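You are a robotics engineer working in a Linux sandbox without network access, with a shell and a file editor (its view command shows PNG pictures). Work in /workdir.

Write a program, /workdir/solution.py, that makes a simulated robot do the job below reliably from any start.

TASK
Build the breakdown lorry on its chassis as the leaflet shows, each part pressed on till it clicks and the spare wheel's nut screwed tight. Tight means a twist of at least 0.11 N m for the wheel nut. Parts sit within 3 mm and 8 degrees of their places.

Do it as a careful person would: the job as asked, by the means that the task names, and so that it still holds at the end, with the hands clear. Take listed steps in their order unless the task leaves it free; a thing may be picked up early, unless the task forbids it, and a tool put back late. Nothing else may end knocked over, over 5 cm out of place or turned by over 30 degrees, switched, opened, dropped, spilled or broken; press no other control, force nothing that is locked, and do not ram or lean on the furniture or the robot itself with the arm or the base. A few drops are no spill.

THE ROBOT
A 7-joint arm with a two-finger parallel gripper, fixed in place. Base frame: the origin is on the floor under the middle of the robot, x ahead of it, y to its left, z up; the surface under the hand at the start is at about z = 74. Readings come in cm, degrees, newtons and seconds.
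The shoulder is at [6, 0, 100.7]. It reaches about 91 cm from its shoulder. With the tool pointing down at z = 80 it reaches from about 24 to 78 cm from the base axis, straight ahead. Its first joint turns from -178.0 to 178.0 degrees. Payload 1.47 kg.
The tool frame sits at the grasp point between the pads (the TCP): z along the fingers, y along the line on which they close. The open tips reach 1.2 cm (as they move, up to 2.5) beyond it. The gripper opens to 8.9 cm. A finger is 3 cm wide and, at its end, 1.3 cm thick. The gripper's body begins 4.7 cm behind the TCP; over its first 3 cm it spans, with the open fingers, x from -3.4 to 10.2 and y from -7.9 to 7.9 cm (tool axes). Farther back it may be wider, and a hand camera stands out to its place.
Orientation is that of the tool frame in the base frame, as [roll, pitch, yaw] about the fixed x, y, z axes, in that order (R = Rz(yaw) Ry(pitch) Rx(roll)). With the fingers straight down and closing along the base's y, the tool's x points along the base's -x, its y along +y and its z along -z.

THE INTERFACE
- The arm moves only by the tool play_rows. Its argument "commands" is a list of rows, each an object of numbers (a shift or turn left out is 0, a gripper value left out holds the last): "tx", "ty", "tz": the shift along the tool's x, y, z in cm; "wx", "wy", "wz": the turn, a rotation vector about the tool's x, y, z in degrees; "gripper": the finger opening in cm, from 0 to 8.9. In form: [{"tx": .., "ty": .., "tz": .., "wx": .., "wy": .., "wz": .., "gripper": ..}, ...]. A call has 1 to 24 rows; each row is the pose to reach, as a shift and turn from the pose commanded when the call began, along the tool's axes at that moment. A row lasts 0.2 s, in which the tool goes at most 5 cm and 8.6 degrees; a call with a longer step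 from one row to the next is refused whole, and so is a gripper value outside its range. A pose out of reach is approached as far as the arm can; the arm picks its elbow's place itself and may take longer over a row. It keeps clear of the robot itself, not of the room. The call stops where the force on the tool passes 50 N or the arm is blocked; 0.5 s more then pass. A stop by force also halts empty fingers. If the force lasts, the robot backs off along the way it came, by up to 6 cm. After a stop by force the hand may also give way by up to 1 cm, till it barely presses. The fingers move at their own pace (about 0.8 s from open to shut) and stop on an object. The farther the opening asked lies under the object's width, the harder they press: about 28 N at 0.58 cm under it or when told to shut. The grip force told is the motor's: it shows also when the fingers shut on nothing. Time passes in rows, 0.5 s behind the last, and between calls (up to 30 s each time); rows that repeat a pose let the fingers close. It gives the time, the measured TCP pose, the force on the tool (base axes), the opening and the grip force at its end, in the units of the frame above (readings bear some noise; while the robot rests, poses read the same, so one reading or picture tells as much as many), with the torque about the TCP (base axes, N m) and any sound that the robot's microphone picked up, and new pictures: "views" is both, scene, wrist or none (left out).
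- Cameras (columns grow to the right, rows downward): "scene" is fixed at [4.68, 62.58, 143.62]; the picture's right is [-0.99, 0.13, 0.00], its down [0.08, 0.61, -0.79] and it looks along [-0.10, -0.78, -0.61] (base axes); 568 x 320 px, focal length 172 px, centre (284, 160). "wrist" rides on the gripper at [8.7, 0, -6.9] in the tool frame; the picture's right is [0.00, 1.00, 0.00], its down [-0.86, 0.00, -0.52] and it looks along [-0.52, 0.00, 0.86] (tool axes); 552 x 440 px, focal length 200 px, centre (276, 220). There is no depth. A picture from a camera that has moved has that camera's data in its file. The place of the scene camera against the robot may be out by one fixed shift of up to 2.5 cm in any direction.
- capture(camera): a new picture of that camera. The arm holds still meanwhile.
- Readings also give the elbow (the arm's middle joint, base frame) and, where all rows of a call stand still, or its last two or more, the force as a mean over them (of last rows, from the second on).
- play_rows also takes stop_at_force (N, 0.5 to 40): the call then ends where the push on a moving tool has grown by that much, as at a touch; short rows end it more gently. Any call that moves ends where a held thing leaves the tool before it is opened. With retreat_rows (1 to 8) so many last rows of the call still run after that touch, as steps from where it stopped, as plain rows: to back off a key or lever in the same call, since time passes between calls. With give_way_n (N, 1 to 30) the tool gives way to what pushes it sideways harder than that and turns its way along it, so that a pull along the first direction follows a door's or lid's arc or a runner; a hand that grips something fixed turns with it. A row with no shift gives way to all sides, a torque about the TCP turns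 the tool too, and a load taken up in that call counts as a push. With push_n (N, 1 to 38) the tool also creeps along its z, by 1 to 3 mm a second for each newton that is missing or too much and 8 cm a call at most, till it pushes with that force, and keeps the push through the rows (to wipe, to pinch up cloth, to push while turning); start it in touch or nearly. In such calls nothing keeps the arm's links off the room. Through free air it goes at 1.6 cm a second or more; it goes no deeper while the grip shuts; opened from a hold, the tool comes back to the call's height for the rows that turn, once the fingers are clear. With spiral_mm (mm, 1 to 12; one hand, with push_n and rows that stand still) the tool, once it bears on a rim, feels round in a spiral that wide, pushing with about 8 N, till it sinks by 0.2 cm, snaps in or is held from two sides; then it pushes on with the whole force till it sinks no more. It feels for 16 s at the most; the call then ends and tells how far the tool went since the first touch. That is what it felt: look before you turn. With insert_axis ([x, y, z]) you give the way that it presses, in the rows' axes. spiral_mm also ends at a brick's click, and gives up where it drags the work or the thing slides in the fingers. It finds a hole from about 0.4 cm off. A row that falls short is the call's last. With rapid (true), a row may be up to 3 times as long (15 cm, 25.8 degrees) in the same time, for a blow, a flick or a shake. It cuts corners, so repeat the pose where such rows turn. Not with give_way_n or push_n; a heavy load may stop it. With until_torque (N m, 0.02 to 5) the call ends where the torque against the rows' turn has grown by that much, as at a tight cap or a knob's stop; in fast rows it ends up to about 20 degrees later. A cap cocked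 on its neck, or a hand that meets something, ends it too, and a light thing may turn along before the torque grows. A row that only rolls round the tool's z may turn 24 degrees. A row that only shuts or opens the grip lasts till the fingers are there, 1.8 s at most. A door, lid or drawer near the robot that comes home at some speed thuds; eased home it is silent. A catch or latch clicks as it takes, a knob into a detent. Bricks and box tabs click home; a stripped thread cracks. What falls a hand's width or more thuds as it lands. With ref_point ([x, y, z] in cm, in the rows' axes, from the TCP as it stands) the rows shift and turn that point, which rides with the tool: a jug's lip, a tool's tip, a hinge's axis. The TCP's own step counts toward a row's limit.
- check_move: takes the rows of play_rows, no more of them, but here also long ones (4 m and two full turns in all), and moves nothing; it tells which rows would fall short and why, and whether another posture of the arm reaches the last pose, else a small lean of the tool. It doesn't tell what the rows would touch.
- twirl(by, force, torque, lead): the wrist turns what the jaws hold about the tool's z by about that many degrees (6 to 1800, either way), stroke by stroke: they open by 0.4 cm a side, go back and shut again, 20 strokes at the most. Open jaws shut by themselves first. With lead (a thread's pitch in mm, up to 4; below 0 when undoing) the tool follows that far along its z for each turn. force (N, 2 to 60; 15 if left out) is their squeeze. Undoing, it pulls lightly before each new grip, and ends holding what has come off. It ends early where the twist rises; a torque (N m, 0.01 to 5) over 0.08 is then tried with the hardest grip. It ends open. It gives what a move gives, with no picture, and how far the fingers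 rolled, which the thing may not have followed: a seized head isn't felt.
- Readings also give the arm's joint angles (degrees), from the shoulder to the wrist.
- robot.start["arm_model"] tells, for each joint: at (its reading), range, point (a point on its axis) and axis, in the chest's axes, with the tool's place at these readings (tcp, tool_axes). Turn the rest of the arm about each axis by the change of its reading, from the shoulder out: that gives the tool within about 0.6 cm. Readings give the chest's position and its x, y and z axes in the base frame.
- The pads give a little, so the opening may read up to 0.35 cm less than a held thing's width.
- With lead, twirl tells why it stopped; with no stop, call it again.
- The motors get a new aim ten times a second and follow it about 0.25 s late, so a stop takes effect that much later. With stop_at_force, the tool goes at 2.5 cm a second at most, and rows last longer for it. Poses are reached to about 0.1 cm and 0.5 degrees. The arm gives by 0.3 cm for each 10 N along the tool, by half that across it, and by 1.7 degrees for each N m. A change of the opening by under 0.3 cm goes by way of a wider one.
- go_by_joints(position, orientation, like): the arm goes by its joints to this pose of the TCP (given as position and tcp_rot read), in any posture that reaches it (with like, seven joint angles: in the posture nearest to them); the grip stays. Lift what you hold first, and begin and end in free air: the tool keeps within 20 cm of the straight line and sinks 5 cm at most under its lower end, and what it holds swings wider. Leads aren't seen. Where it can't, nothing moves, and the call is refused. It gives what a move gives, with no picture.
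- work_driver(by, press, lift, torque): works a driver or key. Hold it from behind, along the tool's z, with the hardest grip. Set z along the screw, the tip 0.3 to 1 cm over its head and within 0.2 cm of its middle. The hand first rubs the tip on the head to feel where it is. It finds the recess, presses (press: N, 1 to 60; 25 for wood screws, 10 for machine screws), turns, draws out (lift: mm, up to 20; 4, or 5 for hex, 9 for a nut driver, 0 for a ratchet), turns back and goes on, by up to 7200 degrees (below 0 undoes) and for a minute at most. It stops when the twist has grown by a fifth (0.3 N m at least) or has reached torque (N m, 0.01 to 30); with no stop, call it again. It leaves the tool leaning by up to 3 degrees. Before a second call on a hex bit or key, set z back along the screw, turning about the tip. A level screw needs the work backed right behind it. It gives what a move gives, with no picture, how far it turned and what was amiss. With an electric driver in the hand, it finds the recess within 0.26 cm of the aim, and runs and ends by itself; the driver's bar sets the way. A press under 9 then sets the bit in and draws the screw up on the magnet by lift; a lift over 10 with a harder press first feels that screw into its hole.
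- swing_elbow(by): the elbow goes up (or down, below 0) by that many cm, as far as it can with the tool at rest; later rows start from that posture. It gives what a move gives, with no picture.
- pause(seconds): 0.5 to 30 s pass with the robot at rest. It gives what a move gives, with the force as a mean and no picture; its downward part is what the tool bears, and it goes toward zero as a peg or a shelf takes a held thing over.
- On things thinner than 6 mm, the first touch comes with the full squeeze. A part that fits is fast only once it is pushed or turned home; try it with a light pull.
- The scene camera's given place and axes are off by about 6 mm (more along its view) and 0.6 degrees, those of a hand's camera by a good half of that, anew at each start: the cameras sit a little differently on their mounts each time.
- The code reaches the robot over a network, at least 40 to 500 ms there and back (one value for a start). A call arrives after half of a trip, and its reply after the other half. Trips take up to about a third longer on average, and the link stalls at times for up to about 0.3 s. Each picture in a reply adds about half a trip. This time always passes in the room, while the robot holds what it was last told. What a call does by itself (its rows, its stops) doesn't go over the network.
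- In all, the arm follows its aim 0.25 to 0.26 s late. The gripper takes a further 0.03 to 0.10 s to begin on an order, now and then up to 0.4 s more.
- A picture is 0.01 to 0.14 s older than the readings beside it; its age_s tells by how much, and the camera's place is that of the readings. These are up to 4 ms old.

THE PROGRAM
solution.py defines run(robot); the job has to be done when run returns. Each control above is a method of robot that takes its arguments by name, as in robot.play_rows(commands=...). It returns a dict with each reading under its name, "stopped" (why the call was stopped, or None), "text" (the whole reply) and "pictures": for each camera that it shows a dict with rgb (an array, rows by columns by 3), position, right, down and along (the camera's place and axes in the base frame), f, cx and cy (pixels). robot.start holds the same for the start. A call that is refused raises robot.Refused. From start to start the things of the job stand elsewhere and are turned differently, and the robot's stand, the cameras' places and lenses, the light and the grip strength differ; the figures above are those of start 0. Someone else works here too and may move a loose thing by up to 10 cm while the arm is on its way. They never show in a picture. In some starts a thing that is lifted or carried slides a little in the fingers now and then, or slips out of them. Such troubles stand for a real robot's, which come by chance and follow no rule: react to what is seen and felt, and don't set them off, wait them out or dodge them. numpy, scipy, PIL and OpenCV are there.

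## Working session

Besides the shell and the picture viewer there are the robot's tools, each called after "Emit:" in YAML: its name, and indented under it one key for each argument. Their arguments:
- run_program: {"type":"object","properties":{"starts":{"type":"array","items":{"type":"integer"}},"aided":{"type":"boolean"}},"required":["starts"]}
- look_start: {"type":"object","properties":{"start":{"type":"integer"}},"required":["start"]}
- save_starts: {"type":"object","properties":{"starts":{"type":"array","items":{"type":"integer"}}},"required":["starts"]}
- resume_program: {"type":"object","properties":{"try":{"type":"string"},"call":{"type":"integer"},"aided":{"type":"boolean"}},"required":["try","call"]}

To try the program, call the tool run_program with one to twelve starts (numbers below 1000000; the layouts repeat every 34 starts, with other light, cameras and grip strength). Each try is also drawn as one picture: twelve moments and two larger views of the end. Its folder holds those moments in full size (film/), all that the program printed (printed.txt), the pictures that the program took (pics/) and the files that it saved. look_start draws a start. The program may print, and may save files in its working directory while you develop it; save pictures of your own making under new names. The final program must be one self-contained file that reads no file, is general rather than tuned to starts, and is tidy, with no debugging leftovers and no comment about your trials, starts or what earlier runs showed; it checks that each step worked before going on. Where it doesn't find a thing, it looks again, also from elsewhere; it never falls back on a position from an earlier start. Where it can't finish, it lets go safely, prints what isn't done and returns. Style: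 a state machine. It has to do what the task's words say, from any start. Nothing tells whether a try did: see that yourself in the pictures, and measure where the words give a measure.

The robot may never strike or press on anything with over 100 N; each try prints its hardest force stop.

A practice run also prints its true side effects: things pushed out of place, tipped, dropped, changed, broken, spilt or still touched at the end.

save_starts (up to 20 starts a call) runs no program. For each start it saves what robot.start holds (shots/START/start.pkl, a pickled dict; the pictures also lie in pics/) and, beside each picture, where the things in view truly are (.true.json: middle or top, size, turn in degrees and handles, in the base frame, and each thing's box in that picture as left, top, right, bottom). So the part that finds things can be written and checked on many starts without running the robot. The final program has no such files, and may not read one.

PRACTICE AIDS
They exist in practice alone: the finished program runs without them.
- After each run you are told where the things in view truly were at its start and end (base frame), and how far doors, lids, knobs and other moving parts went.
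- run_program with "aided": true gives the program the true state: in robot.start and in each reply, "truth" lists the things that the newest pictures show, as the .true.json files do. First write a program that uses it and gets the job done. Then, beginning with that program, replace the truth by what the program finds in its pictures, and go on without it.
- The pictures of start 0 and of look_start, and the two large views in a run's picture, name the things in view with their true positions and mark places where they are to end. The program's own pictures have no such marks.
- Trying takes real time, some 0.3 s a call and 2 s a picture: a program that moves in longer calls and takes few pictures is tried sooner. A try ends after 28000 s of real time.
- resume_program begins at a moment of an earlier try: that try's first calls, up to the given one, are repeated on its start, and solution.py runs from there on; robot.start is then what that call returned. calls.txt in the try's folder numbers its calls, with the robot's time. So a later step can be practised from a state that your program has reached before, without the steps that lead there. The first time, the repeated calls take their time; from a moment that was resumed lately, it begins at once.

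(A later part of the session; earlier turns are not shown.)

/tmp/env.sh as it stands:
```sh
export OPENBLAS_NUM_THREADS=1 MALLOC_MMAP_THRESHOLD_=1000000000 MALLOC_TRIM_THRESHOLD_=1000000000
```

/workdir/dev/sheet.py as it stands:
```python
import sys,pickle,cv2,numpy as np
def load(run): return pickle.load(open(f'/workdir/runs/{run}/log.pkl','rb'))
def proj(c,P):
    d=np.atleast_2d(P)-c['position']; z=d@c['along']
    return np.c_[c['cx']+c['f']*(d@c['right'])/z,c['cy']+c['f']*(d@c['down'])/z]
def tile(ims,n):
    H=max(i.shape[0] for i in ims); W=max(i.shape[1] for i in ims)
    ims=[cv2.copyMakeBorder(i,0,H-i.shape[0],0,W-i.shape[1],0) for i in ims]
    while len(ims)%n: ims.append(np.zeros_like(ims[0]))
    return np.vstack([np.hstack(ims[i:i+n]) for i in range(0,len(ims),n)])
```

Emit:
run_program:
  starts: [9,33,28,1,2,3,4,5,7,8,10,11]
  aided: true

```text
start 9: the program did not end by itself; ended at 63 s after 17 calls; force stops 0; side effects: none; picture: runs/014_start9/film.png
truly, at the start (base frame, cm): spare wheel middle [56.5, 7.2, 75.0], turned 26.0 degrees; drive motor middle [19.9, 72.0, 75.8], turned -42.0 degrees; lorry bonnet middle [25.3, 75.5, 76.3], turned -45.0 degrees; front bumper middle [32.1, 36.9, 74.8], turned -19.0 degrees; dashboard middle [10.6, 64.8, 76.3], turned 87.0 degrees; lorry seat middle [24.2, 51.2, 76.4], turned -1.0 degrees; lorry seat middle [30.5, 45.0, 76.0], turned 92.0 degrees; lorry cab middle [32.4, 64.6, 78.1], turned -43.0 degrees; battery pack middle [11.1, 52.5, 75.3], turned 74.0 degrees; exhaust stack middle [54.8, 20.2, 78.3], turned -44.0 degrees; exhaust stack middle [59.0, 15.9, 78.3], turned -45.0 degrees; crane post middle [51.6, 27.9, 76.3], turned 53.0 degrees; crane jib middle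 [72.1, 1.6, 77.9], turned -26.0 degrees; light bar middle [87.0, 24.7, 74.9], turned 61.0 degrees; wheel nut middle [82.7, 9.8, 74.7], turned 74.0 degrees; cab parts tray middle [23.3, 64.4, 74.6], turned -45.0 degrees
truly, at the end (base frame, cm): spare wheel middle [56.5, 7.2, 75.0], turned 26.0 degrees; front bumper middle [32.1, 36.9, 74.8], turned -19.0 degrees; dashboard middle [10.6, 64.8, 76.3], turned 87.0 degrees; lorry seat middle [24.2, 51.2, 76.4], turned -1.0 degrees; lorry seat middle [30.5, 45.0, 76.0], turned 92.0 degrees; lorry cab middle [32.4, 64.6, 78.1], turned -43.0 degrees; battery pack middle [11.1, 52.5, 75.3], turned 74.0 degrees; exhaust stack middle [54.8, 20.2, 78.3], turned -44.0 degrees; exhaust stack middle [59.0, 15.9, 78.3], turned -45.0 degrees; crane post middle [51.6, 27.9, 76.3], turned 53.0 degrees; crane jib middle [72.1, 1.6, 77.9], turned -26.0 degrees; light bar middle [87.0, 24.7, 74.9], turned 61.0 degrees; lorry chassis middle [48.8, 46.0, 78.9], turned -45.0 degrees; lorry leaflet middle [72.4, 66.6, 87.3], turned -46.0 degrees; cab parts tray middle [23.3, 64.4, 74.6], turned -45.0 degrees; crane parts tray middle [67.2, 20.5, 74.6], turned -45.0 degrees

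start 33: the program ran to its end; ended at 1300 s after 337 calls; force stops 0; side effects: none; picture: runs/014_start33/film.png
truly, at the start (base frame, cm): spare wheel middle [31.5, -12.5, 75.0], turned -143.0 degrees; drive motor middle [28.0, 16.3, 75.4], turned 63.0 degrees; lorry bonnet middle [61.3, 40.5, 76.3], turned -90.0 degrees; front bumper middle [46.6, 5.0, 74.8], turned -177.0 degrees; dashboard middle [33.2, 41.5, 75.9], turned 53.0 degrees; lorry seat middle [41.2, 13.7, 76.0], turned -113.0 degrees; lorry seat middle [41.7, 42.0, 76.4], turned 110.0 degrees; lorry cab middle [58.6, 27.8, 78.1], turned -88.0 degrees; battery pack middle [39.1, -5.4, 75.3], turned -24.0 degrees; exhaust stack middle [43.0, -19.5, 78.3], turned -89.0 degrees; exhaust stack middle [43.0, -25.5, 78.3], turned -90.0 degrees; crane post middle [35.6, -36.6, 76.3], turned -122.0 degrees; crane jib middle [60.3, -37.2, 78.3], turned 179.0 degrees; light bar middle [61.8, -41.6, 74.9], turned 97.0 degrees; wheel nut middle [40.4, -43.0, 74.7], turned -95.0 degrees; crane parts tray middle [52.0, -28.0, 74.6], turned -90.0 degrees
truly, at the end (base frame, cm): spare wheel middle [56.9, -4.1, 81.6], turned -159.0 degrees; lorry bonnet middle [57.0, 13.0, 82.5], turned -90.0 degrees; front bumper middle [57.0, 17.7, 81.4], turned -89.0 degrees; lorry cab middle [56.9, 6.3, 84.3], turned -90.0 degrees; battery pack middle [56.9, 1.7, 81.9], turned -90.0 degrees; exhaust stack middle [53.9, 2.0, 84.5], turned -91.0 degrees; exhaust stack middle [59.9, 2.0, 84.5], turned -91.0 degrees; crane post middle [56.9, -10.3, 82.9], turned -89.0 degrees; crane jib middle [56.9, -11.7, 88.5], turned -90.0 degrees; light bar middle [56.9, 7.1, 88.4], turned 90.0 degrees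; wheel nut middle [56.9, -4.1, 83.4], turned -91.0 degrees; lorry chassis middle [56.9, 3.0, 78.9], turned -90.0 degrees; lorry leaflet middle [88.5, 3.1, 87.3], turned -91.0 degrees; crane parts tray middle [52.0, -28.0, 74.6], turned -90.0 degrees; cab parts tray middle [52.0, 34.0, 74.6], turned -90.0 degrees
The lorry is built.
mounted 15 pics 110 real 2019s waiting 1356s

start 28: the program ran to its end; ended at 1279 s after 348 calls; force stops 0; side effects: none; picture: runs/014_start28/film.png
truly, at the start (base frame, cm): spare wheel middle [40.9, -27.3, 75.0], turned -93.0 degrees; drive motor middle [48.8, 10.0, 75.8], turned -147.0 degrees; lorry bonnet middle [66.3, 25.5, 76.3], turned -90.0 degrees; front bumper middle [46.9, 26.0, 75.2], turned 175.0 degrees; dashboard middle [40.0, -0.6, 75.9], turned -45.0 degrees; lorry seat middle [52.4, 1.7, 76.0], turned -107.0 degrees; lorry seat middle [38.8, 17.7, 76.0], turned 108.0 degrees; lorry cab middle [45.5, -13.8, 77.7], turned -33.0 degrees; battery pack middle [49.0, 15.9, 75.7], turned 98.0 degrees; exhaust stack middle [48.0, -34.5, 78.3], turned -89.0 degrees; exhaust stack middle [48.0, -40.5, 78.3], turned -90.0 degrees; crane post middle [72.2, -53.6, 76.3], turned 74.0 degrees; crane jib middle [37.0, -51.0, 77.9], turned -24.0 degrees; light bar middle [61.3, -52.6, 75.3], turned 80.0 degrees; wheel nut middle [38.5, -33.7, 74.7], turned -19.0 degrees; lorry chassis middle [62.0, -12.0, 78.9], turned -90.0 degrees
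truly, at the end (base frame, cm): spare wheel middle [61.9, -19.2, 81.6], turned -79.0 degrees; lorry bonnet middle [61.9, -2.0, 82.5], turned -90.0 degrees; front bumper middle [61.9, 2.7, 81.4], turned -90.0 degrees; lorry cab middle [61.9, -8.7, 84.3], turned -90.0 degrees; battery pack middle [61.9, -13.3, 81.9], turned 90.0 degrees; exhaust stack middle [58.9, -13.0, 84.5], turned -90.0 degrees; exhaust stack middle [64.9, -13.0, 84.5], turned -89.0 degrees; crane post middle [61.9, -25.3, 82.9], turned 90.0 degrees; crane jib middle [61.9, -26.7, 88.5], turned -90.0 degrees; light bar middle [61.9, -7.9, 88.4], turned 90.0 degrees; wheel nut middle [61.9, -19.1, 83.4], turned -13.0 degrees; lorry chassis middle [61.9, -12.0, 78.9], turned -90.0 degrees; lorry leaflet middle [93.2, -8.3, 87.3], turned -88.0 degrees; crane parts tray middle [57.0, -43.0, 74.6], turned -90.0 degrees; cab parts tray middle [57.0, 19.0, 74.6], turned -90.0 degrees
The lorry is built.
mounted 15 pics 112 real 1918s waiting 1304s

start 1: the program ran to its end; ended at 1176 s after 327 calls; force stops 0; side effects: none; picture: runs/014_start1/film.png
truly, at the start (base frame, cm): spare wheel middle [39.0, -2.4, 75.0], turned 17.0 degrees; drive motor middle [41.2, 20.8, 75.4], turned 62.0 degrees; lorry bonnet middle [38.3, 33.1, 75.9], turned 141.0 degrees; front bumper middle [48.5, 35.5, 75.2], turned 21.0 degrees; dashboard middle [53.9, 41.5, 76.3], turned 2.0 degrees; lorry seat middle [46.6, 14.9, 76.0], turned -137.0 degrees; lorry seat middle [39.9, 9.0, 76.0], turned 49.0 degrees; lorry cab middle [63.6, 27.8, 78.1], turned -88.0 degrees; battery pack middle [50.0, 4.2, 75.3], turned 175.0 degrees; exhaust stack middle [48.0, -19.5, 78.3], turned -89.0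 degrees; exhaust stack middle [48.0, -25.5, 78.3], turned -90.0 degrees; crane post middle [36.8, -38.8, 76.3], turned -36.0 degrees; crane jib middle [46.8, -34.7, 78.3], turned -80.0 degrees; light bar middle [66.0, -21.2, 75.3], turned 0.0 degrees; wheel nut middle [34.7, -32.9, 74.7], turned -75.0 degrees; cab parts tray middle [57.0, 34.0, 74.6], turned -90.0 degrees
truly, at the end (base frame, cm): spare wheel middle [61.7, -4.2, 81.6], turned 26.0 degrees; lorry bonnet middle [62.0, 12.9, 82.5], turned -91.0 degrees; front bumper middle [62.1, 17.6, 81.4], turned -91.0 degrees; lorry cab middle [61.8, 6.2, 84.3], turned -91.0 degrees; battery pack middle [61.8, 1.6, 81.9], turned 89.0 degrees; exhaust stack middle [64.8, 1.8, 84.5], turned -91.0 degrees; exhaust stack middle [58.8, 2.0, 84.5], turned -92.0 degrees; crane post middle [61.5, -10.4, 82.9], turned -91.0 degrees; crane jib middle [61.5, -11.7, 88.5], turned -91.0 degrees; light bar middle [61.9, 7.0, 88.4], turned 89.0 degrees; wheel nut middle [61.6, -4.2, 83.4], turned -65.0 degrees; lorry chassis middle [61.8, 2.9, 78.9], turned -91.0 degrees; lorry leaflet middle [92.7, 3.3, 87.3], turned -91.0 degrees; crane parts tray middle [57.0, -28.0, 74.6], turned -90.0 degrees; cab parts tray middle [57.0, 34.0, 74.6], turned -90.0 degrees
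The lorry is built.
mounted 15 pics 105 real 1858s waiting 1213s

start 2: the program did not end by itself; ended at 59 s after 14 calls; force stops 0; side effects: none; picture: runs/014_start2/film.png
truly, at the start (base frame, cm): spare wheel middle [40.3, -15.1, 75.0], turned -116.0 degrees; drive motor middle [45.3, 29.0, 75.4], turned 82.0 degrees; lorry bonnet middle [71.3, 45.5, 76.3], turned -90.0 degrees; front bumper middle [45.4, 12.5, 74.8], turned 30.0 degrees; dashboard middle [52.2, 31.9, 76.3], turned 178.0 degrees; lorry seat middle [57.3, 30.3, 76.4], turned 137.0 degrees; lorry seat middle [44.8, 40.5, 76.0], turned -42.0 degrees; lorry cab middle [68.6, 32.8, 78.1], turned -88.0 degrees; battery pack middle [53.5, 21.9, 75.3], turned 37.0 degrees; exhaust stack middle [53.0, -14.5, 78.3], turned -89.0 degrees; exhaust stack middle [53.0, -20.5, 78.3], turned -90.0 degrees; crane post middle [51.9, -41.3, 76.3], turned 78.0 degrees; crane jib middle [51.5, 3.9, 77.9], turned -19.0 degrees; light bar middle [43.0, -6.9, 74.9], turned -63.0 degrees; wheel nut middle [44.7, -25.5, 74.7], turned 3.0 degrees; crane parts tray middle [62.0, -23.0, 74.6], turned -90.0 degrees
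truly, at the end (base frame, cm): spare wheel middle [40.3, -15.1, 75.0], turned -116.0 degrees; drive motor middle [45.3, 29.0, 75.4], turned 82.0 degrees; lorry bonnet middle [71.3, 45.5, 76.3], turned -90.0 degrees; front bumper middle [45.4, 12.5, 74.8], turned 30.0 degrees; dashboard middle [52.2, 31.9, 76.3], turned 178.0 degrees; lorry seat middle [57.3, 30.3, 76.4], turned 137.0 degrees; lorry seat middle [44.8, 40.5, 76.0], turned -42.0 degrees; lorry cab middle [68.6, 32.8, 78.1], turned -88.0 degrees; battery pack middle [53.5, 21.9, 75.3], turned 37.0 degrees; exhaust stack middle [53.0, -14.5, 78.3], turned -89.0 degrees; exhaust stack middle [53.0, -20.5, 78.3], turned -90.0 degrees; crane post middle [51.9, -41.3, 76.3], turned 78.0 degrees; crane jib middle [51.5, 3.9, 77.9], turned -19.0 degrees; light bar middle [43.0, -6.9, 74.9], turned -63.0 degrees; wheel nut middle [44.7, -25.5, 74.7], turned 3.0 degrees; lorry chassis middle [67.0, 8.0, 78.9], turned -90.0 degrees

start 3: the program ran to its end; ended at 1075 s after 332 calls; force stops 0; side effects: none; picture: runs/014_start3/film.png
truly, at the start (base frame, cm): spare wheel middle [46.1, -12.3, 75.0], turned -8.0 degrees; drive motor middle [51.7, 3.8, 75.4], turned 172.0 degrees; lorry bonnet middle [71.3, 30.5, 76.3], turned -90.0 degrees; front bumper middle [43.1, 6.7, 74.8], turned -42.0 degrees; dashboard middle [55.8, 25.3, 76.3], turned -98.0 degrees; lorry seat middle [36.4, 25.0, 76.0], turned -153.0 degrees; lorry seat middle [46.0, 24.4, 76.0], turned 163.0 degrees; lorry cab middle [54.6, 17.7, 78.1], turned 172.0 degrees; battery pack middle [52.3, 32.6, 75.7], turned -126.0 degrees; exhaust stack middle [53.0, -29.5, 78.3], turned -89.0 degrees; exhaust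 stack middle [53.0, -35.5, 78.3], turned -90.0 degrees; crane post middle [55.1, -9.5, 76.3], turned -139.0 degrees; crane jib middle [70.3, -43.9, 78.3], turned -88.0 degrees; light bar middle [51.3, -53.8, 74.9], turned 86.0 degrees; cab parts tray middle [62.0, 24.0, 74.6], turned -90.0 degrees
truly, at the end (base frame, cm): spare wheel middle [66.9, -14.1, 81.6], turned -13.0 degrees; lorry bonnet middle [67.0, 3.0, 82.5], turned -90.0 degrees; front bumper middle [67.0, 7.7, 81.4], turned -90.0 degrees; lorry cab middle [67.0, -3.7, 84.3], turned -90.0 degrees; battery pack middle [67.0, -8.3, 81.9], turned -90.0 degrees; exhaust stack middle [70.0, -8.0, 84.5], turned -91.0 degrees; exhaust stack middle [64.0, -8.0, 84.5], turned -90.0 degrees; crane post middle [67.0, -20.3, 82.9], turned -90.0 degrees; crane jib middle [67.0, -21.7, 88.5], turned -90.0 degrees; light bar middle [67.0, -2.9, 88.4], turned 91.0 degrees; wheel nut middle [67.0, -14.1, 83.4], turned 44.0 degrees; lorry chassis middle [67.0, -7.0, 78.9], turned -90.0 degrees; lorry leaflet middle [98.7, -6.9, 87.3], turned -88.0 degrees; crane parts tray middle [62.0, -38.0, 74.6], turned -90.0 degrees; cab parts tray middle [62.0, 24.0, 74.6], turned -90.0 degrees
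The lorry is built.
mounted 15 pics 110 real 1812s waiting 1161s

start 4: the program ran to its end; ended at 1055 s after 318 calls; force stops 0; side effects: none; picture: runs/014_start4/film.png
truly, at the start (base frame, cm): spare wheel middle [40.1, 3.0, 75.0], turned 116.0 degrees; drive motor middle [39.8, 18.1, 75.4], turned 70.0 degrees; lorry bonnet middle [66.3, 40.5, 76.3], turned -90.0 degrees; front bumper middle [51.2, 41.4, 75.2], turned -176.0 degrees; dashboard middle [39.3, 40.3, 75.9], turned -61.0 degrees; lorry seat middle [40.1, 34.1, 76.0], turned 36.0 degrees; lorry seat middle [32.0, 23.9, 76.0], turned -157.0 degrees; lorry cab middle [63.6, 27.8, 78.1], turned -88.0 degrees; battery pack middle [47.0, 14.1, 75.3], turned -47.0 degrees; exhaust stack middle [48.0, -19.5, 78.3], turned -89.0 degrees; exhaust stack middle [48.0, -25.5, 78.3], turned -90.0 degrees; crane post middle [44.7, -11.8, 76.3], turned -162.0 degrees; crane jib middle [65.3, -33.9, 78.3], turned -88.0 degrees; light bar middle [40.2, -31.4, 74.9], turned 4.0 degrees; wheel nut middle [60.7, -45.8, 74.7], turned -171.0 degrees; crane parts tray middle [57.0, -28.0, 74.6], turned -90.0 degrees
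truly, at the end (base frame, cm): spare wheel middle [62.0, -4.2, 81.6], turned 96.0 degrees; lorry bonnet middle [62.0, 13.0, 82.5], turned -90.0 degrees; front bumper middle [62.0, 17.7, 81.4], turned -89.0 degrees; lorry cab middle [62.0, 6.3, 84.3], turned -90.0 degrees; battery pack middle [62.0, 1.7, 81.9], turned -89.0 degrees; exhaust stack middle [65.0, 2.0, 84.5], turned -90.0 degrees; exhaust stack middle [59.0, 2.0, 84.5], turned -90.0 degrees; crane post middle [62.0, -10.3, 82.9], turned -90.0 degrees; crane jib middle [62.0, -11.7, 88.5], turned -90.0 degrees; light bar middle [62.0, 7.1, 88.4], turned 90.0 degrees; wheel nut middle [62.0, -4.1, 83.4], turned -150.0 degrees; lorry chassis middle [62.0, 3.0, 78.9], turned -90.0 degrees; lorry leaflet middle [93.3, 3.3, 87.3], turned -93.0 degrees; crane parts tray middle [57.0, -28.0, 74.6], turned -90.0 degrees; cab parts tray middle [57.0, 34.0, 74.6], turned -90.0 degrees
The lorry is built.
mounted 15 pics 109 real 1680s waiting 1090s

start 5: the program ran to its end; ended at 1050 s after 317 calls; force stops 0; side effects: none; picture: runs/014_start5/film.png
truly, at the start (base frame, cm): spare wheel middle [32.9, -26.3, 75.0], turned -20.0 degrees; drive motor middle [55.0, 41.8, 75.8], turned -87.0 degrees; lorry bonnet middle [61.3, 40.5, 76.3], turned -90.0 degrees; front bumper middle [33.0, 35.6, 74.8], turned 59.0 degrees; dashboard middle [42.8, 27.9, 76.3], turned 6.0 degrees; lorry seat middle [33.4, 8.9, 76.0], turned 3.0 degrees; lorry seat middle [39.2, 8.7, 76.0], turned 54.0 degrees; lorry cab middle [58.6, 27.8, 78.1], turned -88.0 degrees; battery pack middle [40.7, -5.0, 75.3], turned -89.0 degrees; exhaust stack middle [43.0, -19.5, 78.3], turned -89.0 degrees;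 exhaust stack middle [43.0, -25.5, 78.3], turned -90.0 degrees; crane post middle [59.6, -44.5, 76.3], turned 111.0 degrees; crane jib middle [34.4, -9.0, 77.9], turned 105.0 degrees; light bar middle [36.4, -44.8, 74.9], turned 153.0 degrees; wheel nut middle [34.5, -37.9, 74.7], turned -87.0 degrees; cab parts tray middle [52.0, 34.0, 74.6], turned -90.0 degrees
truly, at the end (base frame, cm): spare wheel middle [56.9, -4.1, 81.6], turned 1.0 degrees; lorry bonnet middle [56.9, 13.0, 82.5], turned -90.0 degrees; front bumper middle [56.9, 17.7, 81.4], turned -90.0 degrees; lorry cab middle [56.9, 6.3, 84.3], turned -90.0 degrees; battery pack middle [56.9, 1.7, 81.9], turned -90.0 degrees; exhaust stack middle [59.9, 2.0, 84.5], turned -90.0 degrees; exhaust stack middle [53.9, 2.0, 84.5], turned -90.0 degrees; crane post middle [56.9, -10.3, 82.9], turned 90.0 degrees; crane jib middle [56.9, -11.6, 88.5], turned -90.0 degrees; light bar middle [56.9, 7.1, 88.4], turned -90.0 degrees; wheel nut middle [56.9, -4.1, 83.4], turned -75.0 degrees; lorry chassis middle [56.9, 3.0, 78.9], turned -90.0 degrees; lorry leaflet middle [89.2, 3.5, 87.3], turned -92.0 degrees; crane parts tray middle [52.0, -28.0, 74.6], turned -90.0 degrees; cab parts tray middle [52.0, 34.0, 74.6], turned -90.0 degrees
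The lorry is built.
mounted 15 pics 105 real 1614s waiting 1091s

start 7: the program ran to its end; ended at 1099 s after 322 calls; force stops 0; side effects: none; picture: runs/014_start7/film.png
truly, at the start (base frame, cm): spare wheel middle [51.8, -22.0, 75.4], turned -87.0 degrees; drive motor middle [45.4, 27.5, 75.8], turned -144.0 degrees; lorry bonnet middle [61.3, 40.5, 76.3], turned -90.0 degrees; front bumper middle [34.0, 43.1, 74.8], turned 82.0 degrees; dashboard middle [35.8, 51.7, 75.9], turned 42.0 degrees; lorry seat middle [33.4, 23.2, 76.0], turned -144.0 degrees; lorry seat middle [41.2, 0.5, 76.0], turned -113.0 degrees; lorry cab middle [58.6, 27.8, 78.1], turned -88.0 degrees; battery pack middle [34.3, 7.9, 75.3], turned -68.0 degrees; exhaust stack middle [43.0, -19.5, 78.3], turned -89.0 degrees; exhaust stack middle [43.0, -25.5, 78.3], turned -90.0 degrees; crane post middle [63.4, -44.5, 76.3], turned 161.0 degrees; crane jib middle [40.7, -7.6, 77.9], turned 15.0 degrees; light bar middle [35.4, -46.3, 74.9], turned -1.0 degrees; wheel nut middle [34.7, -24.5, 74.7], turned -136.0 degrees; crane parts tray middle [52.0, -28.0, 74.6], turned -90.0 degrees
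truly, at the end (base frame, cm): spare wheel middle [56.9, -4.1, 81.6], turned -79.0 degrees; lorry bonnet middle [57.0, 13.0, 82.5], turned -90.0 degrees; front bumper middle [57.0, 17.7, 81.4], turned -90.0 degrees; lorry seat middle [55.5, 4.9, 82.6], turned -90.0 degrees; lorry cab middle [57.0, 6.3, 84.3], turned -90.0 degrees; battery pack middle [56.9, 1.7, 81.9], turned -90.0 degrees; exhaust stack middle [53.9, 2.0, 84.5], turned -89.0 degrees; exhaust stack middle [59.9, 1.9, 84.5], turned -90.0 degrees; crane post middle [56.9, -10.3, 82.9], turned 90.0 degrees; crane jib middle [56.9, -11.7, 88.5], turned -90.0 degrees; light bar middle [57.0, 7.1, 88.4], turned 90.0 degrees; wheel nut middle [56.9, -4.1, 83.4], turned -79.0 degrees; lorry chassis middle [57.0, 3.0, 78.9], turned -90.0 degrees; lorry leaflet middle [87.8, 2.1, 87.3], turned -89.0 degrees; crane parts tray middle [52.0, -28.0, 74.6], turned -90.0 degrees; cab parts tray middle [52.0, 34.0, 74.6], turned -90.0 degrees
The lorry is built.
mounted 15 pics 105 real 1669s waiting 1140s

start 8: the program ran to its end; ended at 1234 s after 359 calls; force stops 0; side effects: none; picture: runs/014_start8/film.png
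truly, at the start (base frame, cm): spare wheel middle [56.8, -22.0, 75.4], turned -87.0 degrees; drive motor middle [36.9, 24.9, 75.4], turned 87.0 degrees; lorry bonnet middle [49.5, 27.8, 76.3], turned -79.0 degrees; front bumper middle [46.1, 8.8, 74.8], turned -126.0 degrees; dashboard middle [51.9, 37.8, 76.3], turned 175.0 degrees; lorry seat middle [49.7, 52.5, 76.0], turned 104.0 degrees; lorry seat middle [39.5, 2.2, 76.0], turned -115.0 degrees; lorry cab middle [63.6, 27.8, 78.1], turned -88.0 degrees; battery pack middle [43.4, 16.9, 75.3], turned 86.0 degrees; exhaust stack middle [48.0, -19.5, 78.3], turned -89.0 degrees; exhaust stack middle [48.0, -25.5, 78.3], turned -90.0 degrees; crane post middle [55.9, -46.1, 76.3], turned 1.0 degrees; crane jib middle [65.3, -33.9, 78.3], turned -88.0 degrees; light bar middle [66.0, -21.2, 75.3], turned 0.0 degrees; wheel nut middle [48.5, 0.3, 74.7], turned -122.0 degrees; crane parts tray middle [57.0, -28.0, 74.6], turned -90.0 degrees
truly, at the end (base frame, cm): spare wheel middle [61.9, -4.2, 81.6], turned -93.0 degrees; lorry bonnet middle [62.0, 13.0, 82.5], turned -91.0 degrees; front bumper middle [62.0, 17.7, 81.4], turned -90.0 degrees; lorry cab middle [62.0, 6.3, 84.3], turned -90.0 degrees; battery pack middle [61.9, 1.7, 81.9], turned 90.0 degrees; exhaust stack middle [64.9, 2.0, 84.5], turned -90.0 degrees; exhaust stack middle [58.9, 2.0, 84.5], turned -91.0 degrees; crane post middle [61.9, -10.3, 82.9], turned 89.0 degrees; crane jib middle [61.9, -11.7, 88.5], turned -90.0 degrees; light bar middle [62.0, 7.1, 88.4], turned 90.0 degrees; wheel nut middle [61.9, -4.1, 83.4], turned -97.0 degrees; lorry chassis middle [61.9, 3.0, 78.9], turned -90.0 degrees; lorry leaflet middle [93.3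, 9.9, 87.3], turned -87.0 degrees; crane parts tray middle [57.0, -28.0, 74.6], turned -90.0 degrees; cab parts tray middle [57.0, 34.0, 74.6], turned -90.0 degrees
The lorry is built.
mounted 15 pics 117 real 2022s waiting 1309s

start 10: the program ran to its end; ended at 1092 s after 336 calls; force stops 0; side effects: none; picture: runs/014_start10/film.png
truly, at the start (base frame, cm): spare wheel middle [37.7, -7.1, 75.0], turned 18.0 degrees; drive motor middle [36.3, 36.8, 75.4], turned -110.0 degrees; lorry bonnet middle [61.3, 35.5, 76.3], turned -90.0 degrees; front bumper middle [29.4, 29.4, 74.8], turned 79.0 degrees; dashboard middle [42.9, 35.1, 76.3], turned 55.0 degrees; lorry seat middle [36.6, 12.7, 76.0], turned -127.0 degrees; lorry seat middle [41.7, 22.8, 76.4], turned -44.0 degrees; lorry cab middle [44.0, 10.1, 77.7], turned -12.0 degrees; battery pack middle [34.2, 7.5, 75.3], turned 59.0 degrees; exhaust stack middle [43.0, -24.5, 78.3], turned -89.0 degrees; exhaust stack middle [43.0, -30.5, 78.3], turned -90.0 degrees; crane post middle [35.4, -45.6, 76.3], turned -172.0 degrees; crane jib middle [66.6, -44.4, 77.9], turned 159.0 degrees; light bar middle [30.9, -32.3, 74.9], turned 91.0 degrees; wheel nut middle [37.0, -33.3, 74.7], turned -30.0 degrees; crane parts tray middle [52.0, -33.0, 74.6], turned -90.0 degrees
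truly, at the end (base frame, cm): spare wheel middle [56.9, -9.1, 81.6], turned 24.0 degrees; lorry bonnet middle [56.9, 8.0, 82.5], turned -90.0 degrees; front bumper middle [56.9, 12.7, 81.4], turned -90.0 degrees; lorry seat middle [58.4, -0.1, 82.6], turned -90.0 degrees; lorry cab middle [56.9, 1.3, 84.3], turned -90.0 degrees; battery pack middle [56.9, -3.3, 81.9], turned 90.0 degrees; exhaust stack middle [59.9, -3.0, 84.5], turned -90.0 degrees; exhaust stack middle [53.9, -3.0, 84.5], turned -90.0 degrees; crane post middle [56.9, -15.3, 82.9], turned -90.0 degrees; crane jib middle [56.9, -16.7, 88.5], turned -90.0 degrees; light bar middle [56.9, 2.1, 88.4], turned 90.0 degrees; wheel nut middle [56.9, -9.1, 83.4], turned 74.0 degrees; lorry chassis middle [56.9, -2.0, 78.9], turned -90.0 degrees; lorry leaflet middle [87.6, -5.9, 87.3], turned -89.0 degrees; crane parts tray middle [52.0, -33.0, 74.6], turned -90.0 degrees; cab parts tray middle [52.0, 29.0, 74.6], turned -90.0 degrees
The lorry is built.
mounted 15 pics 110 real 1676s waiting 1136s

start 11: the program ran to its end; ended at 1192 s after 329 calls; force stops 0; side effects: none; picture: runs/014_start11/film.png
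truly, at the start (base frame, cm): spare wheel middle [54.9, -49.6, 75.0], turned -90.0 degrees; drive motor middle [55.0, 36.8, 75.8], turned -87.0 degrees; lorry bonnet middle [61.3, 35.5, 76.3], turned -90.0 degrees; front bumper middle [44.6, 36.1, 75.2], turned -40.0 degrees; dashboard middle [34.9, 28.6, 75.9], turned 58.0 degrees; lorry seat middle [34.4, 33.7, 76.0], turned -106.0 degrees; lorry seat middle [41.8, 47.6, 76.0], turned -162.0 degrees; lorry cab middle [35.0, 10.3, 77.7], turned 107.0 degrees; battery pack middle [44.7, -3.5, 75.3], turned -84.0 degrees; exhaust stack middle [43.0, -24.5, 78.3], turned -89.0 degrees; exhaust stack middle [43.0, -30.5, 78.3], turned -90.0 degrees; crane post middle [45.6, -49.2, 76.3], turned 102.0 degrees; crane jib middle [60.4, -38.8, 78.3], turned -88.0 degrees; light bar middle [37.2, -4.4, 74.9], turned 86.0 degrees; wheel nut middle [36.8, -31.5, 74.7], turned 78.0 degrees; crane parts tray middle [52.0, -33.0, 74.6], turned -90.0 degrees
truly, at the end (base frame, cm): spare wheel middle [56.9, -9.1, 81.6], turned -77.0 degrees; lorry bonnet middle [56.9, 8.0, 82.5], turned -90.0 degrees; front bumper middle [56.9, 12.8, 81.4], turned -89.0 degrees; lorry cab middle [57.0, 1.3, 84.3], turned -90.0 degrees; battery pack middle [57.0, -3.3, 81.9], turned -89.0 degrees; exhaust stack middle [60.0, -3.0, 84.5], turned -89.0 degrees; exhaust stack middle [54.0, -3.0, 84.5], turned -90.0 degrees; crane post middle [57.0, -15.3, 82.9], turned 91.0 degrees; crane jib middle [57.0, -16.6, 88.5], turned -89.0 degrees; light bar middle [56.9, 2.1, 88.4], turned 90.0 degrees; wheel nut middle [57.0, -9.1, 83.4], turned 165.0 degrees; lorry chassis middle [57.0, -2.0, 78.9], turned -90.0 degrees; lorry leaflet middle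 [90.0, -2.0, 87.3], turned -90.0 degrees; crane parts tray middle [52.1, -33.0, 74.6], turned -90.0 degrees; cab parts tray middle [52.0, 29.0, 74.6], turned -90.0 degrees
Held up in approach: stopped in row 10: the force on the tool changed by as much as was asked; the commanded pose now lies on the row's line, as far along as the tool got.
The lorry is built.
mounted 15 pics 108 real 1952s waiting 1267s
```

```bash
cd /workdir; for s in 9 2; do ls -la runs/014_start$s; cat runs/014_start$s/printed.txt; tail -3 runs/014_start$s/calls.txt | cut -c1-200; cat runs/014_start$s/trace.txt; done; free -m; dmesg 2>/dev/null | tail -5; cat /sys/fs/cgroup/memory.max /sys/fs/cgroup/memory.events 2>/dev/null
```

```text
total 1640
drwxr-xr-x  4 agent agent    4096 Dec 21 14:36 .
drwxr-xr-x 48 agent agent    4096 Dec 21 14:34 ..
-rw-r--r--  1 agent agent     334 Jan  1  1970 calls.txt
drwxr-xr-x  2 agent agent    4096 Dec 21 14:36 film
-rw-r--r--  1 agent agent 1544544 Jan  1  1970 film.png
drwxr-xr-x  2 agent agent    4096 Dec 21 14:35 pics
-rw-r--r--  1 agent agent       0 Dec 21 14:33 printed.txt
-rw-r--r--  1 agent agent  108182 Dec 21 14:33 solution.py
15 54.8 s play_rows
16 59.0 s play_rows
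17 63.1 s play_rows
total 1548
drwxr-xr-x  4 agent agent    4096 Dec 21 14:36 .
drwxr-xr-x 48 agent agent    4096 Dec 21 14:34 ..
-rw-r--r--  1 agent agent     272 Jan  1  1970 calls.txt
drwxr-xr-x  2 agent agent    4096 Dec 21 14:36 film
-rw-r--r--  1 agent agent 1452136 Jan  1  1970 film.png
drwxr-xr-x  2 agent agent    4096 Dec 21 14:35 pics
-rw-r--r--  1 agent agent       0 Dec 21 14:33 printed.txt
-rw-r--r--  1 agent agent  108182 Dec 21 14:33 solution.py
12 51.0 s play_rows
13 55.0 s play_rows
14 59.0 s play_rows
               total        used        free      shared  buff/cache   available
Mem:            3991         368        3267          13         582        3623
Swap:              0           0           0cat: runs/014_start9/trace.txt: No such file or directory
cat: runs/014_start2/trace.txt: No such file or directory
```

```bash
cd /workdir; . /tmp/env.sh; python dev/summ.py 014 all
```

```text
1
  battery pack: [18 102s] locate>prepare +exhaust stack[ 47.99 -25.69 78.31]up1.0s0.59 views 2 score 0.69 up 1.00 est-true [-0.04 -0. 0. ] 0.1 tilt 0 lead 205 
  dashboard: [70 240s] align>press chassis [-0. -0.02 0.21] est-true [ 0.06 -0.04 0.05] -0.3 tilt 3 hand 0.77 n631 SLID [0.07 0.16 2. ] track 0.69 
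  spare wheel: [199 603s] press>feel off [0.01 0.01 1.08] F [-0.8 0.5 -0.5] 
  crane jib: [316 1135s] align>press chassis [-0.02 -0.09 -0.04] est-true [0.01 0.23 0.46] 0.4 tilt 4 hand 0.44 n685 SLID [-0.16 0.14 -4. ] track 0.67 
10
  crane jib: [306 1003s] align>set_down chassis [0. 0. 0.] est-true [-0.02 -0.01 -0.03] 0.1 tilt 0 hand 0.98 n799 
11
  wheel nut: [205 652s] approach RAISED Blocked("stopped in row 10: the force on the tool changed by as much as was asked; the commanded pose now lies on the row's line, as far along 
28
  crane post: [297 1091s] align>set_down chassis [0. 0. 0.] est-true [ 0.02 -0. -0.01] 0.0 tilt 1 hand 0.76 n806 
3
  seat: [103 311s] grip>choose gap 2.77 force 0.2 
  seat: [106 322s] locate>choose -seat +seat[42.77 30.74 75.99]up1.0s0.78 
  bonnet: [181 519s] align>press chassis [-0.05 -0.04 -0.16] est-true [-0.05 -0.01 0.15] 0.3 tilt 1 hand 0.93 n816 SLID [-0.04 0.24 0. ] track 0.56 
33
  bumper: [155 533s] align>set_down chassis [0. 0. 0.] est-true [-0.01 -0.2 0.06] -0.4 tilt 0 hand 0.52 n822 SLID [0.1 0.28 0. ] 
4
  seat: [105 308s] align>press chassis [-0.06 0.05 -0.08] est-true [0.07 0.05 0.04] 0.0 tilt 0 hand 0.71 n777 SLID [-0. 0.24 0. ] track 0.64 
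  exhaust stack: [238 805s] locate>choose -exhaust stack lead 17 lead 0 lead 185 
  exhaust stack: [241 816s] locate>prepare +exhaust stack[ 48. -25.54 78.31]up1.0s0.64 views 2 score 0.64 up 1.00 est-true [-0.04 -0.02 0. ] -1.9 tilt 0 lead 71 
5

7

8
  dashboard: [67 229s] align>press chassis [ 0.01 -0.01 0.18] est-true [0.1 0.02 0.24] -0.3 tilt 5 hand 0.68 n469 SLID [0.07 0.22 2. ] track 0.71 
  cab:  ! 127 carry stopped in row 7: the held thing left the tool; None [1.6, -3.4, 2.3] [64.04, 16.51, 92.88] LEFT 
  cab: [127 382s] carry RAISED Dropped() [16.5 27.3 -0.5 86.7 -0.4 65.5 15.6] [64.04 16.51 92.88] spare 9.8 
  cab: [128 383s] dropped>look_round 
  cab: [133 399s] look_round>choose +cab[56.32 28.25 78.28]up-0.0s0.69 
  cab: [147 465s] align>set_down chassis [0. 0. 0.] est-true [-0.07 -0.1 -0.03] 0.2 tilt 0 hand 0.36 n790 
cal 10 [0.64 0.65] ['0.62 28 ', '0.64 11 ', '0.64 4 ', '0.65 1 ', '0.65 3 ']
score 157 [0.62 0.74] ['0.58 3 exhaust stack', '0.58 4 spare wheel', '0.59 11 drive motor', '0.59 11 spare wheel', '0.59 28 spare wheel']
lead 158 [ 64.4 219.5] ['32 7 bumper', '36 28 crane post', '37 28 dashboard', '38 5 bumper', '41 4 bumper']
above 157 [0.55 0.7 ] ['0.47 8 cab', '0.48 5 dashboard', '0.49 11 drive motor', '0.51 5 drive motor', '0.51 5 exhaust stack']
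hand 154 [0.62 0.79] ['0.36 8 cab', '0.44 1 crane jib', '0.51 4 bumper', '0.52 33 bumper', '0.54 11 wheel nut']
track 160 [0.61 0.67] ['0.56 3 bonnet', '0.57 4 seat', '0.58 28 exhaust stack', '0.58 4 exhaust stack', '0.59 11 crane jib']
shown 150 [0.54 0.67] ['0.42 1 crane jib', '0.42 5 battery pack', '0.43 7 battery pack', '0.44 28 battery pack', '0.44 28 wheel nut']
```

```bash
cd /workdir; cat dev/lib.py dev/t_short.py dev/show.py; grep -n -A8 -B3 'RAISED' runs/014_start11/trace.txt | cut -c1-330; echo; grep -n -A6 -B2 'locate>choose' runs/014_start4/trace.txt | cut -c1-250
```

```text
import sys,glob,pickle,time,os
sys.path.insert(0,'/workdir/dev')
from sheet import tile
for _f in sorted(glob.glob('/workdir/src/[a-y]_*.py')): exec(compile(open(_f).read(),_f,'exec'))
np.set_printoptions(precision=2,suppress=True,linewidth=190)
TN={'lorry seat':'seat','lorry cab':'cab','front bumper':'bumper','lorry bonnet':'bonnet'}
OX={'dashboard':-.36,'bumper':.15,'bonnet':.07,'crane jib':-1.3}
def toolof(r): return pose(r['position'],Rotation.from_euler('xyz',r['tcp_rot'],degrees=True).as_matrix())
def mkview(cam,r): return View(cam,r['pictures']['wrist'],toolof(r),r['finger_gap'])
def truepose(t):
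    n=TN.get(t['name'],t['name']); R=rot(Z*t['yaw'])
    if n=='lorry chassis': return pose((*t['centre'][:2],80.6),R)
    return pose(np.array([*t['centre'][:2],t['foot_top_z'][0]])+R@(X*OX.get(n,0)),R)
def truths(L):
    T={}
    for _,r in L:
        for t in r.get('truth',[]): T[(t['name'],tuple(np.round(t['centre'])))]=t
    return list(T.values())
def datasets():
    for f in sorted(glob.glob('/workdir/runs/00[89]_*/log.pkl'),key=lambda f:int(f.split('start')[1].split('/')[0])):
        yield int(f.split('start')[1].split('/')[0]),pickle.load(open(f,'rb'))
def overlay(v,things,S=2,box=None,gamma=.8):
    x0,y0,x1,y1=box or (0,0,552,440)
    im=cv2.warpAffine(v.rgb[:,:,::-1],np.array([[S,0,-x0*S],[0,S,-y0*S]],float),(int((x1-x0)*S),int((y1-y0)*S)),flags=cv2.INTER_CUBIC)
    im=(255*(im/255.)**gamma).astype(np.uint8)
    for sh,at in things:
        i,o=sh.edges_seen(apply(inv(at),v.eye)); P=apply(at,sh.edge[i]); ok=v.shows(P)
        for p,k in zip((v.project(P)[ok]-(x0,y0))*S,o[ok]): cv2.circle(im,(int(p[0]*16),int(p[1]*16)),11,(255,255,0) if k else (0,255,0),-1,cv2.LINE_AA,4)
    return im
def zoom(v,things,size=240,pad=10):
    sh,at=things[0]; uv=v.project(apply(at,sh.vertices)); c=(uv.min(0)+uv.max(0))/2; h=(uv.max(0)-uv.min(0)).max()/2+pad
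    return cv2.resize(overlay(v,things,size/2/h,(*(c-h),*(c+h))),(size,size))
import zlib
def load(run): return pickle.load(open(f'/workdir/runs/{run}/views.pkl','rb'))
def scene(d):
    cam=Camera(); cam.mount=d['mount']
    v=View(cam,dict(rgb=cv2.imdecode(d['jpg'],1),f=d['f'],cx=276,cy=220),d['tool'],d['gap'])
    B=Bench(); B.stand=B.chassis=d['chassis']; B.trays=[(tray_rim(*h[:2]),a) for h,a in d['trays']]
    if d.get('table'): B.table=np.unpackbits(np.frombuffer(zlib.decompress(d['table']),np.uint8))[:GRID[...,0].size].reshape(GRID.shape[:2])>0
    B.mounted=[(KINDS[n],p) for n,p in d['mounted'][:-1]]
    for n,p in d['mounted'][-1:]: B.loose=[Part(KINDS[n],p)]; B.mount(B.loose[0],p)
    B.loose=[Part(KINDS[n],a,s) for n,a,s in d['loose']]
    return v,B
def grid(ims,n):
    ims=list(ims); ims+=[ims[0]*0]*(-len(ims)%n)
    return np.vstack([np.hstack(ims[i:i+n]) for i in range(0,len(ims),n)])
def crop(v,point,radius,size=200,label='',things=()):
    c=v.project(np.array(point,float)); h=radius*v.f/max(apply(inv(v.pose),np.array(point,float))[2],3)
    im=cv2.resize(overlay(v,things,size/2/h,(*(c-h),*(c+h)),.75),(size,size))
    cv2.putText(im,label,(2,11),0,.38,(255,0,255),1); return im
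def light_view(d):
    cam=Camera(); cam.mount=d['mount']
    return View(cam,dict(rgb=cv2.imdecode(d['jpg'],1),f=d['f'],cx=276,cy=220),d['tool'],d['gap'])
def true_of(d,name): return [t for t in d['truth'] or [] if TN.get(t['name'],t['name'])==name]
from lib import *
class R: pass
def builder(run,call,state):
    S,model=pickle.load(open(f'/workdir/runs/{run}/snaps.pkl','rb')); d=[d for d in S if d['call']==call and d['state']==state][0]
    r=R(); r.start=pickle.load(open(f"/workdir/shots/{run.split('start')[1]}/start.pkl",'rb')) if os.path.exists(f"/workdir/shots/{run.split('start')[1]}") else pickle.load(open('/workdir/shots/0/start.pkl','rb'))
    r.start.update(model); b=Builder(r); L=load(run); _,b.bench=scene(dict(d,jpg=L[0]['jpg'],f=200,tool=L[0]['tool'],gap=8.9)); b.camera.mount=d['mount']; b.tries=d['tries']
    b.part=None if d['index'] is None else b.bench.loose[d['index']]; return b
if __name__=='__main__':
  for run,call in (('012_start12',177),('012_start28',318)):
    b=builder(run,call,'locate'); arm=b.arm; bear=heading(b.part.middle-arm.shoulder)
    arm.pose=pose(arm.shoulder+rot(Z*bear)@(52,0,0),facing_down(bear)); arm.joints=arm.solve(arm.pose); print(b.part.middle,arm.limits.T)
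    def follow(path,gap=None,**o):
        for p in path[::3]+path[-1:]: print(p[:3,3],'%.1f'%np.linalg.norm(arm.wrist(p)),'lean %.0f'%lean(p),arm.solve(p))
        raise Blocked()
    arm.follow=follow
    try: b.look_aslant()
    except Blocked: pass
# show.py kind ncol size run:lo-hi[:state] ...   crops round the true place
from lib import *
name=sys.argv[1]; ims=[]
for a in sys.argv[4:]:
    run,rng,*st=a.split(':'); lo,hi=map(int,rng.split('-'))
    for d in load(run):
        if lo<=d['call']<=hi and (not st or d['state'] in st):
            v=light_view(d)
            for t in true_of(d,name)[:1]:
                if v.shows(np.array([t['centre']],float))[0]: ims.append(crop(v,t['centre'],KINDS[name].shape.radius*1.15,int(sys.argv[3]),f"{run[9:]} {d['call']} t{t['tilt']} y{t['yaw']:.0f}"))
cv2.imwrite('/tmp/o.png',grid(ims,int(sys.argv[2])))
83-[201 636s] locate>prepare  views 2 score 0.70 up 1.00 est-true [ 0.01 -0.01 -0.  ] 0.0 tilt 0 lead 96
84-[201 636s] prepare>approach final True w 2.6 q 0.37 skew 0 lean 0 tip [0.   0.   0.35]
85-     ! 205 approach stopped in row 10: the force on the tool changed None [-0.4, 0.7, 0.7] [36.92, -31.67, 77.32] 
86:[205 652s] approach RAISED Blocked("stopped in row 10: the force on the tool changed by as much as was asked; the commanded pose now lies on the row's line, as far along as the tool got") [ -8.4  18.8 -35.9 134.1  20.3  32.  105.9] [ 36.92 -31.67  77.32] spare 28.2
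87-[206 654s] recover>choose  above 0.64
88-[206 654s] choose>locate ==== wheel nut try 3
89-[211 671s] locate>prepare  views 2 score 0.68 up 1.00 est-true [-0.03 -0.05 -0.  ] 0.0 tilt 0 lead 99
90-[211 671s] prepare>approach final True w 2.6 q 0.48 skew 0 lean 0 tip [0.   0.   0.55]
91-[215 683s] approach>grip  above 0.62
92-[217 687s] grip>carry gap 2.57 force 26.4
93-[219 693s] align>press chassis [ 0.02 -0.   -0.08] est-true [-0.03  0.03 -0.02] 0.0 tilt 0 hand 0.54 n517 track 0.62
94-     ! 224 press stopped in row 12: the force on the tool changed None [-0.3, 0.1, 0.3] [56.97, -9.05, 86.25] 

101-[232 774s] release>choose est-true [-0.03 -0.02  0.01] 0.2 tilt 0 shown 0.53
102-[232 774s] choose>locate ==== exhaust stack try 1
103:[238 805s] locate>choose -exhaust stack lead 17 lead 0 lead 185
104-[238 805s] choose>locate ==== exhaust stack try 2
105-[241 816s] locate>prepare +exhaust stack[ 48.   -25.54  78.31]up1.0s0.64 views 2 score 0.64 up 1.00 est-true [-0.04 -0.02  0.  ] -1.9 tilt 0 lead 71
106-[241 816s] prepare>approach final True w 1.4 q 1.14 skew 0 lean 0 tip [-0.   -0.8   3.25]
107-[247 832s] approach>grip  above 0.54
108-[249 836s] grip>carry gap 1.39 force 27.9
109-[251 842s] align>press chassis [-0.04  0.04 -0.12] est-true [0.   0.03 0.07] -0.1 tilt 0 hand 0.58 n609 track 0.62
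```

```bash
cd /workdir; grep -A22 '==== cab try 1' runs/014_start8/trace.txt | cut -c1-220; grep -A16 '==== bumper try 1' runs/014_start33/trace.txt | cut -c1-220; grep -h twirl runs/014_start*/trace.txt | sed 's/.*screw>/screw>/' | cut -c1-260 | head -4
```

```text
[116 347s] choose>locate ==== cab try 1
[119 358s] locate>prepare  views 2 score 0.77 up 1.00 est-true [-0.   -0.03  0.01] -0.4 tilt 0 lead 1233
[119 358s] prepare>approach final True w 6.0 q 2.00 skew 0 lean 0 tip [ 0.   -0.    5.45]
[124 376s] approach>grip  above 0.72
[126 380s] grip>carry gap 6.0 force 28.1
     ! 127 carry stopped in row 7: the held thing left the tool;  None [1.6, -3.4, 2.3] [64.04, 16.51, 92.88] LEFT
[127 382s] carry RAISED Dropped() [16.5 27.3 -0.5 86.7 -0.4 65.5 15.6] [64.04 16.51 92.88] spare 9.8
[128 383s] dropped>look_round 
[133 399s] look_round>choose +cab[56.32 28.25 78.28]up-0.0s0.69
[133 399s] choose>locate ==== cab try 2
[136 415s] locate>prepare  views 2 score 0.63 up 0.00 mid-true [ 0.07 -0.01 -0.  ] tilt 90 lead 1084
[136 415s] prepare>approach final False w 6.0 q 0.00 skew 0 lean 40 tip [0.   1.25 5.49]
[142 452s] approach>grip  above 0.47
[144 456s] grip>carry gap 6.0 force 27.8
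[147 465s] align>set_down chassis [0. 0. 0.] est-true [-0.07 -0.1  -0.03] 0.2 tilt 0 hand 0.36 n790
     ! 149 set_down stopped in row 7: the force on the tool changed  None [-0.1, -0.3, 0.8] [38.46, 49.32, 81.33] 
[151 472s] set_down>choose 
[151 472s] choose>locate ==== cab try 3
[154 484s] locate>prepare  views 2 score 0.70 up 1.00 est-true [0.01 0.   0.01] 0.6 tilt 0 lead 1094
[154 484s] prepare>approach final True w 6.0 q 1.85 skew 0 lean 0 tip [ 0.   -0.    5.45]
[161 523s] approach>grip  above 0.76
[163 526s] grip>carry gap 6.0 force 28.0
[166 534s] align>press chassis [-0.    0.01 -0.06] est-true [-0.08  0.02  0.04] -0.0 tilt 0 hand 0.87 n819 track 0.70
[138 464s] choose>locate ==== bumper try 1
[142 482s] locate>prepare  views 2 score 0.82 up 1.00 est-true [-0.01  0.04 -0.  ] 0.8 tilt 0 lead 65
[142 482s] prepare>approach final False w 1.6 q 0.00 skew 38 lean 20 tip [ 0.   -0.36  0.98]
[149 513s] approach>grip  above 0.76
[151 518s] grip>carry gap 1.57 force 23.8
[155 533s] align>set_down chassis [0. 0. 0.] est-true [-0.01 -0.2   0.06] -0.4 tilt 0 hand 0.52 n822 SLID [0.1  0.28 0.  ]
     ! 157 set_down stopped in row 9: the force on the tool changed  None [0.6, 0.2, -0.6] [49.66, 32.49, 78.07] 
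[159 542s] set_down>choose 
[159 542s] choose>locate ==== bumper try 2
[162 554s] locate>prepare  views 2 score 0.70 up 1.00 est-true [ 0.04  0.02 -0.  ] 0.4 tilt 0 lead 63
[162 554s] prepare>approach final True w 1.6 q 0.73 skew 0 lean 0 tip [ 0.   -0.    0.85]
[165 570s] approach>grip  above 0.73
[167 575s] grip>carry gap 1.61 force 23.8
[169 582s] align>press chassis [0.13 0.03 0.24] est-true [ 0.03 -0.04  0.04] 0.4 tilt 0 hand 0.72 n629 track 0.66
     ! 174 press None snap [-1.7, -0.3, 3.8] [56.93, 17.57, 83.97] 
[174 592s] press>release off [ 0.   -0.01  0.05] F [-1.7 -0.3  3.8]
[176 596s] release>choose est-true [ 0.03  0.03 -0.02] -0.3 tilt 0 shown 0.73
screw>release off [-0.05 -0.04 -0.08] F [-0.04  0.2  -0.17] twirl 1060.0 None twirl 900.0 None twirl 184.0 the twist at the wrist rose to the torque asked for
screw>release off [-0.02 -0.04  0.32] F [ 0.16 -0.15  0.01] twirl 980.0 None twirl 900.0 None twirl 263.0 the twist at the wrist rose to the torque asked for
screw>release off [0.01 0.02 0.21] F [ 0.22  0.19 -0.13] twirl 980.0 None twirl 900.0 None twirl 264.0 the twist at the wrist rose to the torque asked for
screw>release off [-0.02  0.03  0.14] F [ 0.05  0.22 -0.11] twirl 990.0 None twirl 920.0 None twirl 235.0 the twist at the wrist rose to the torque asked for
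```

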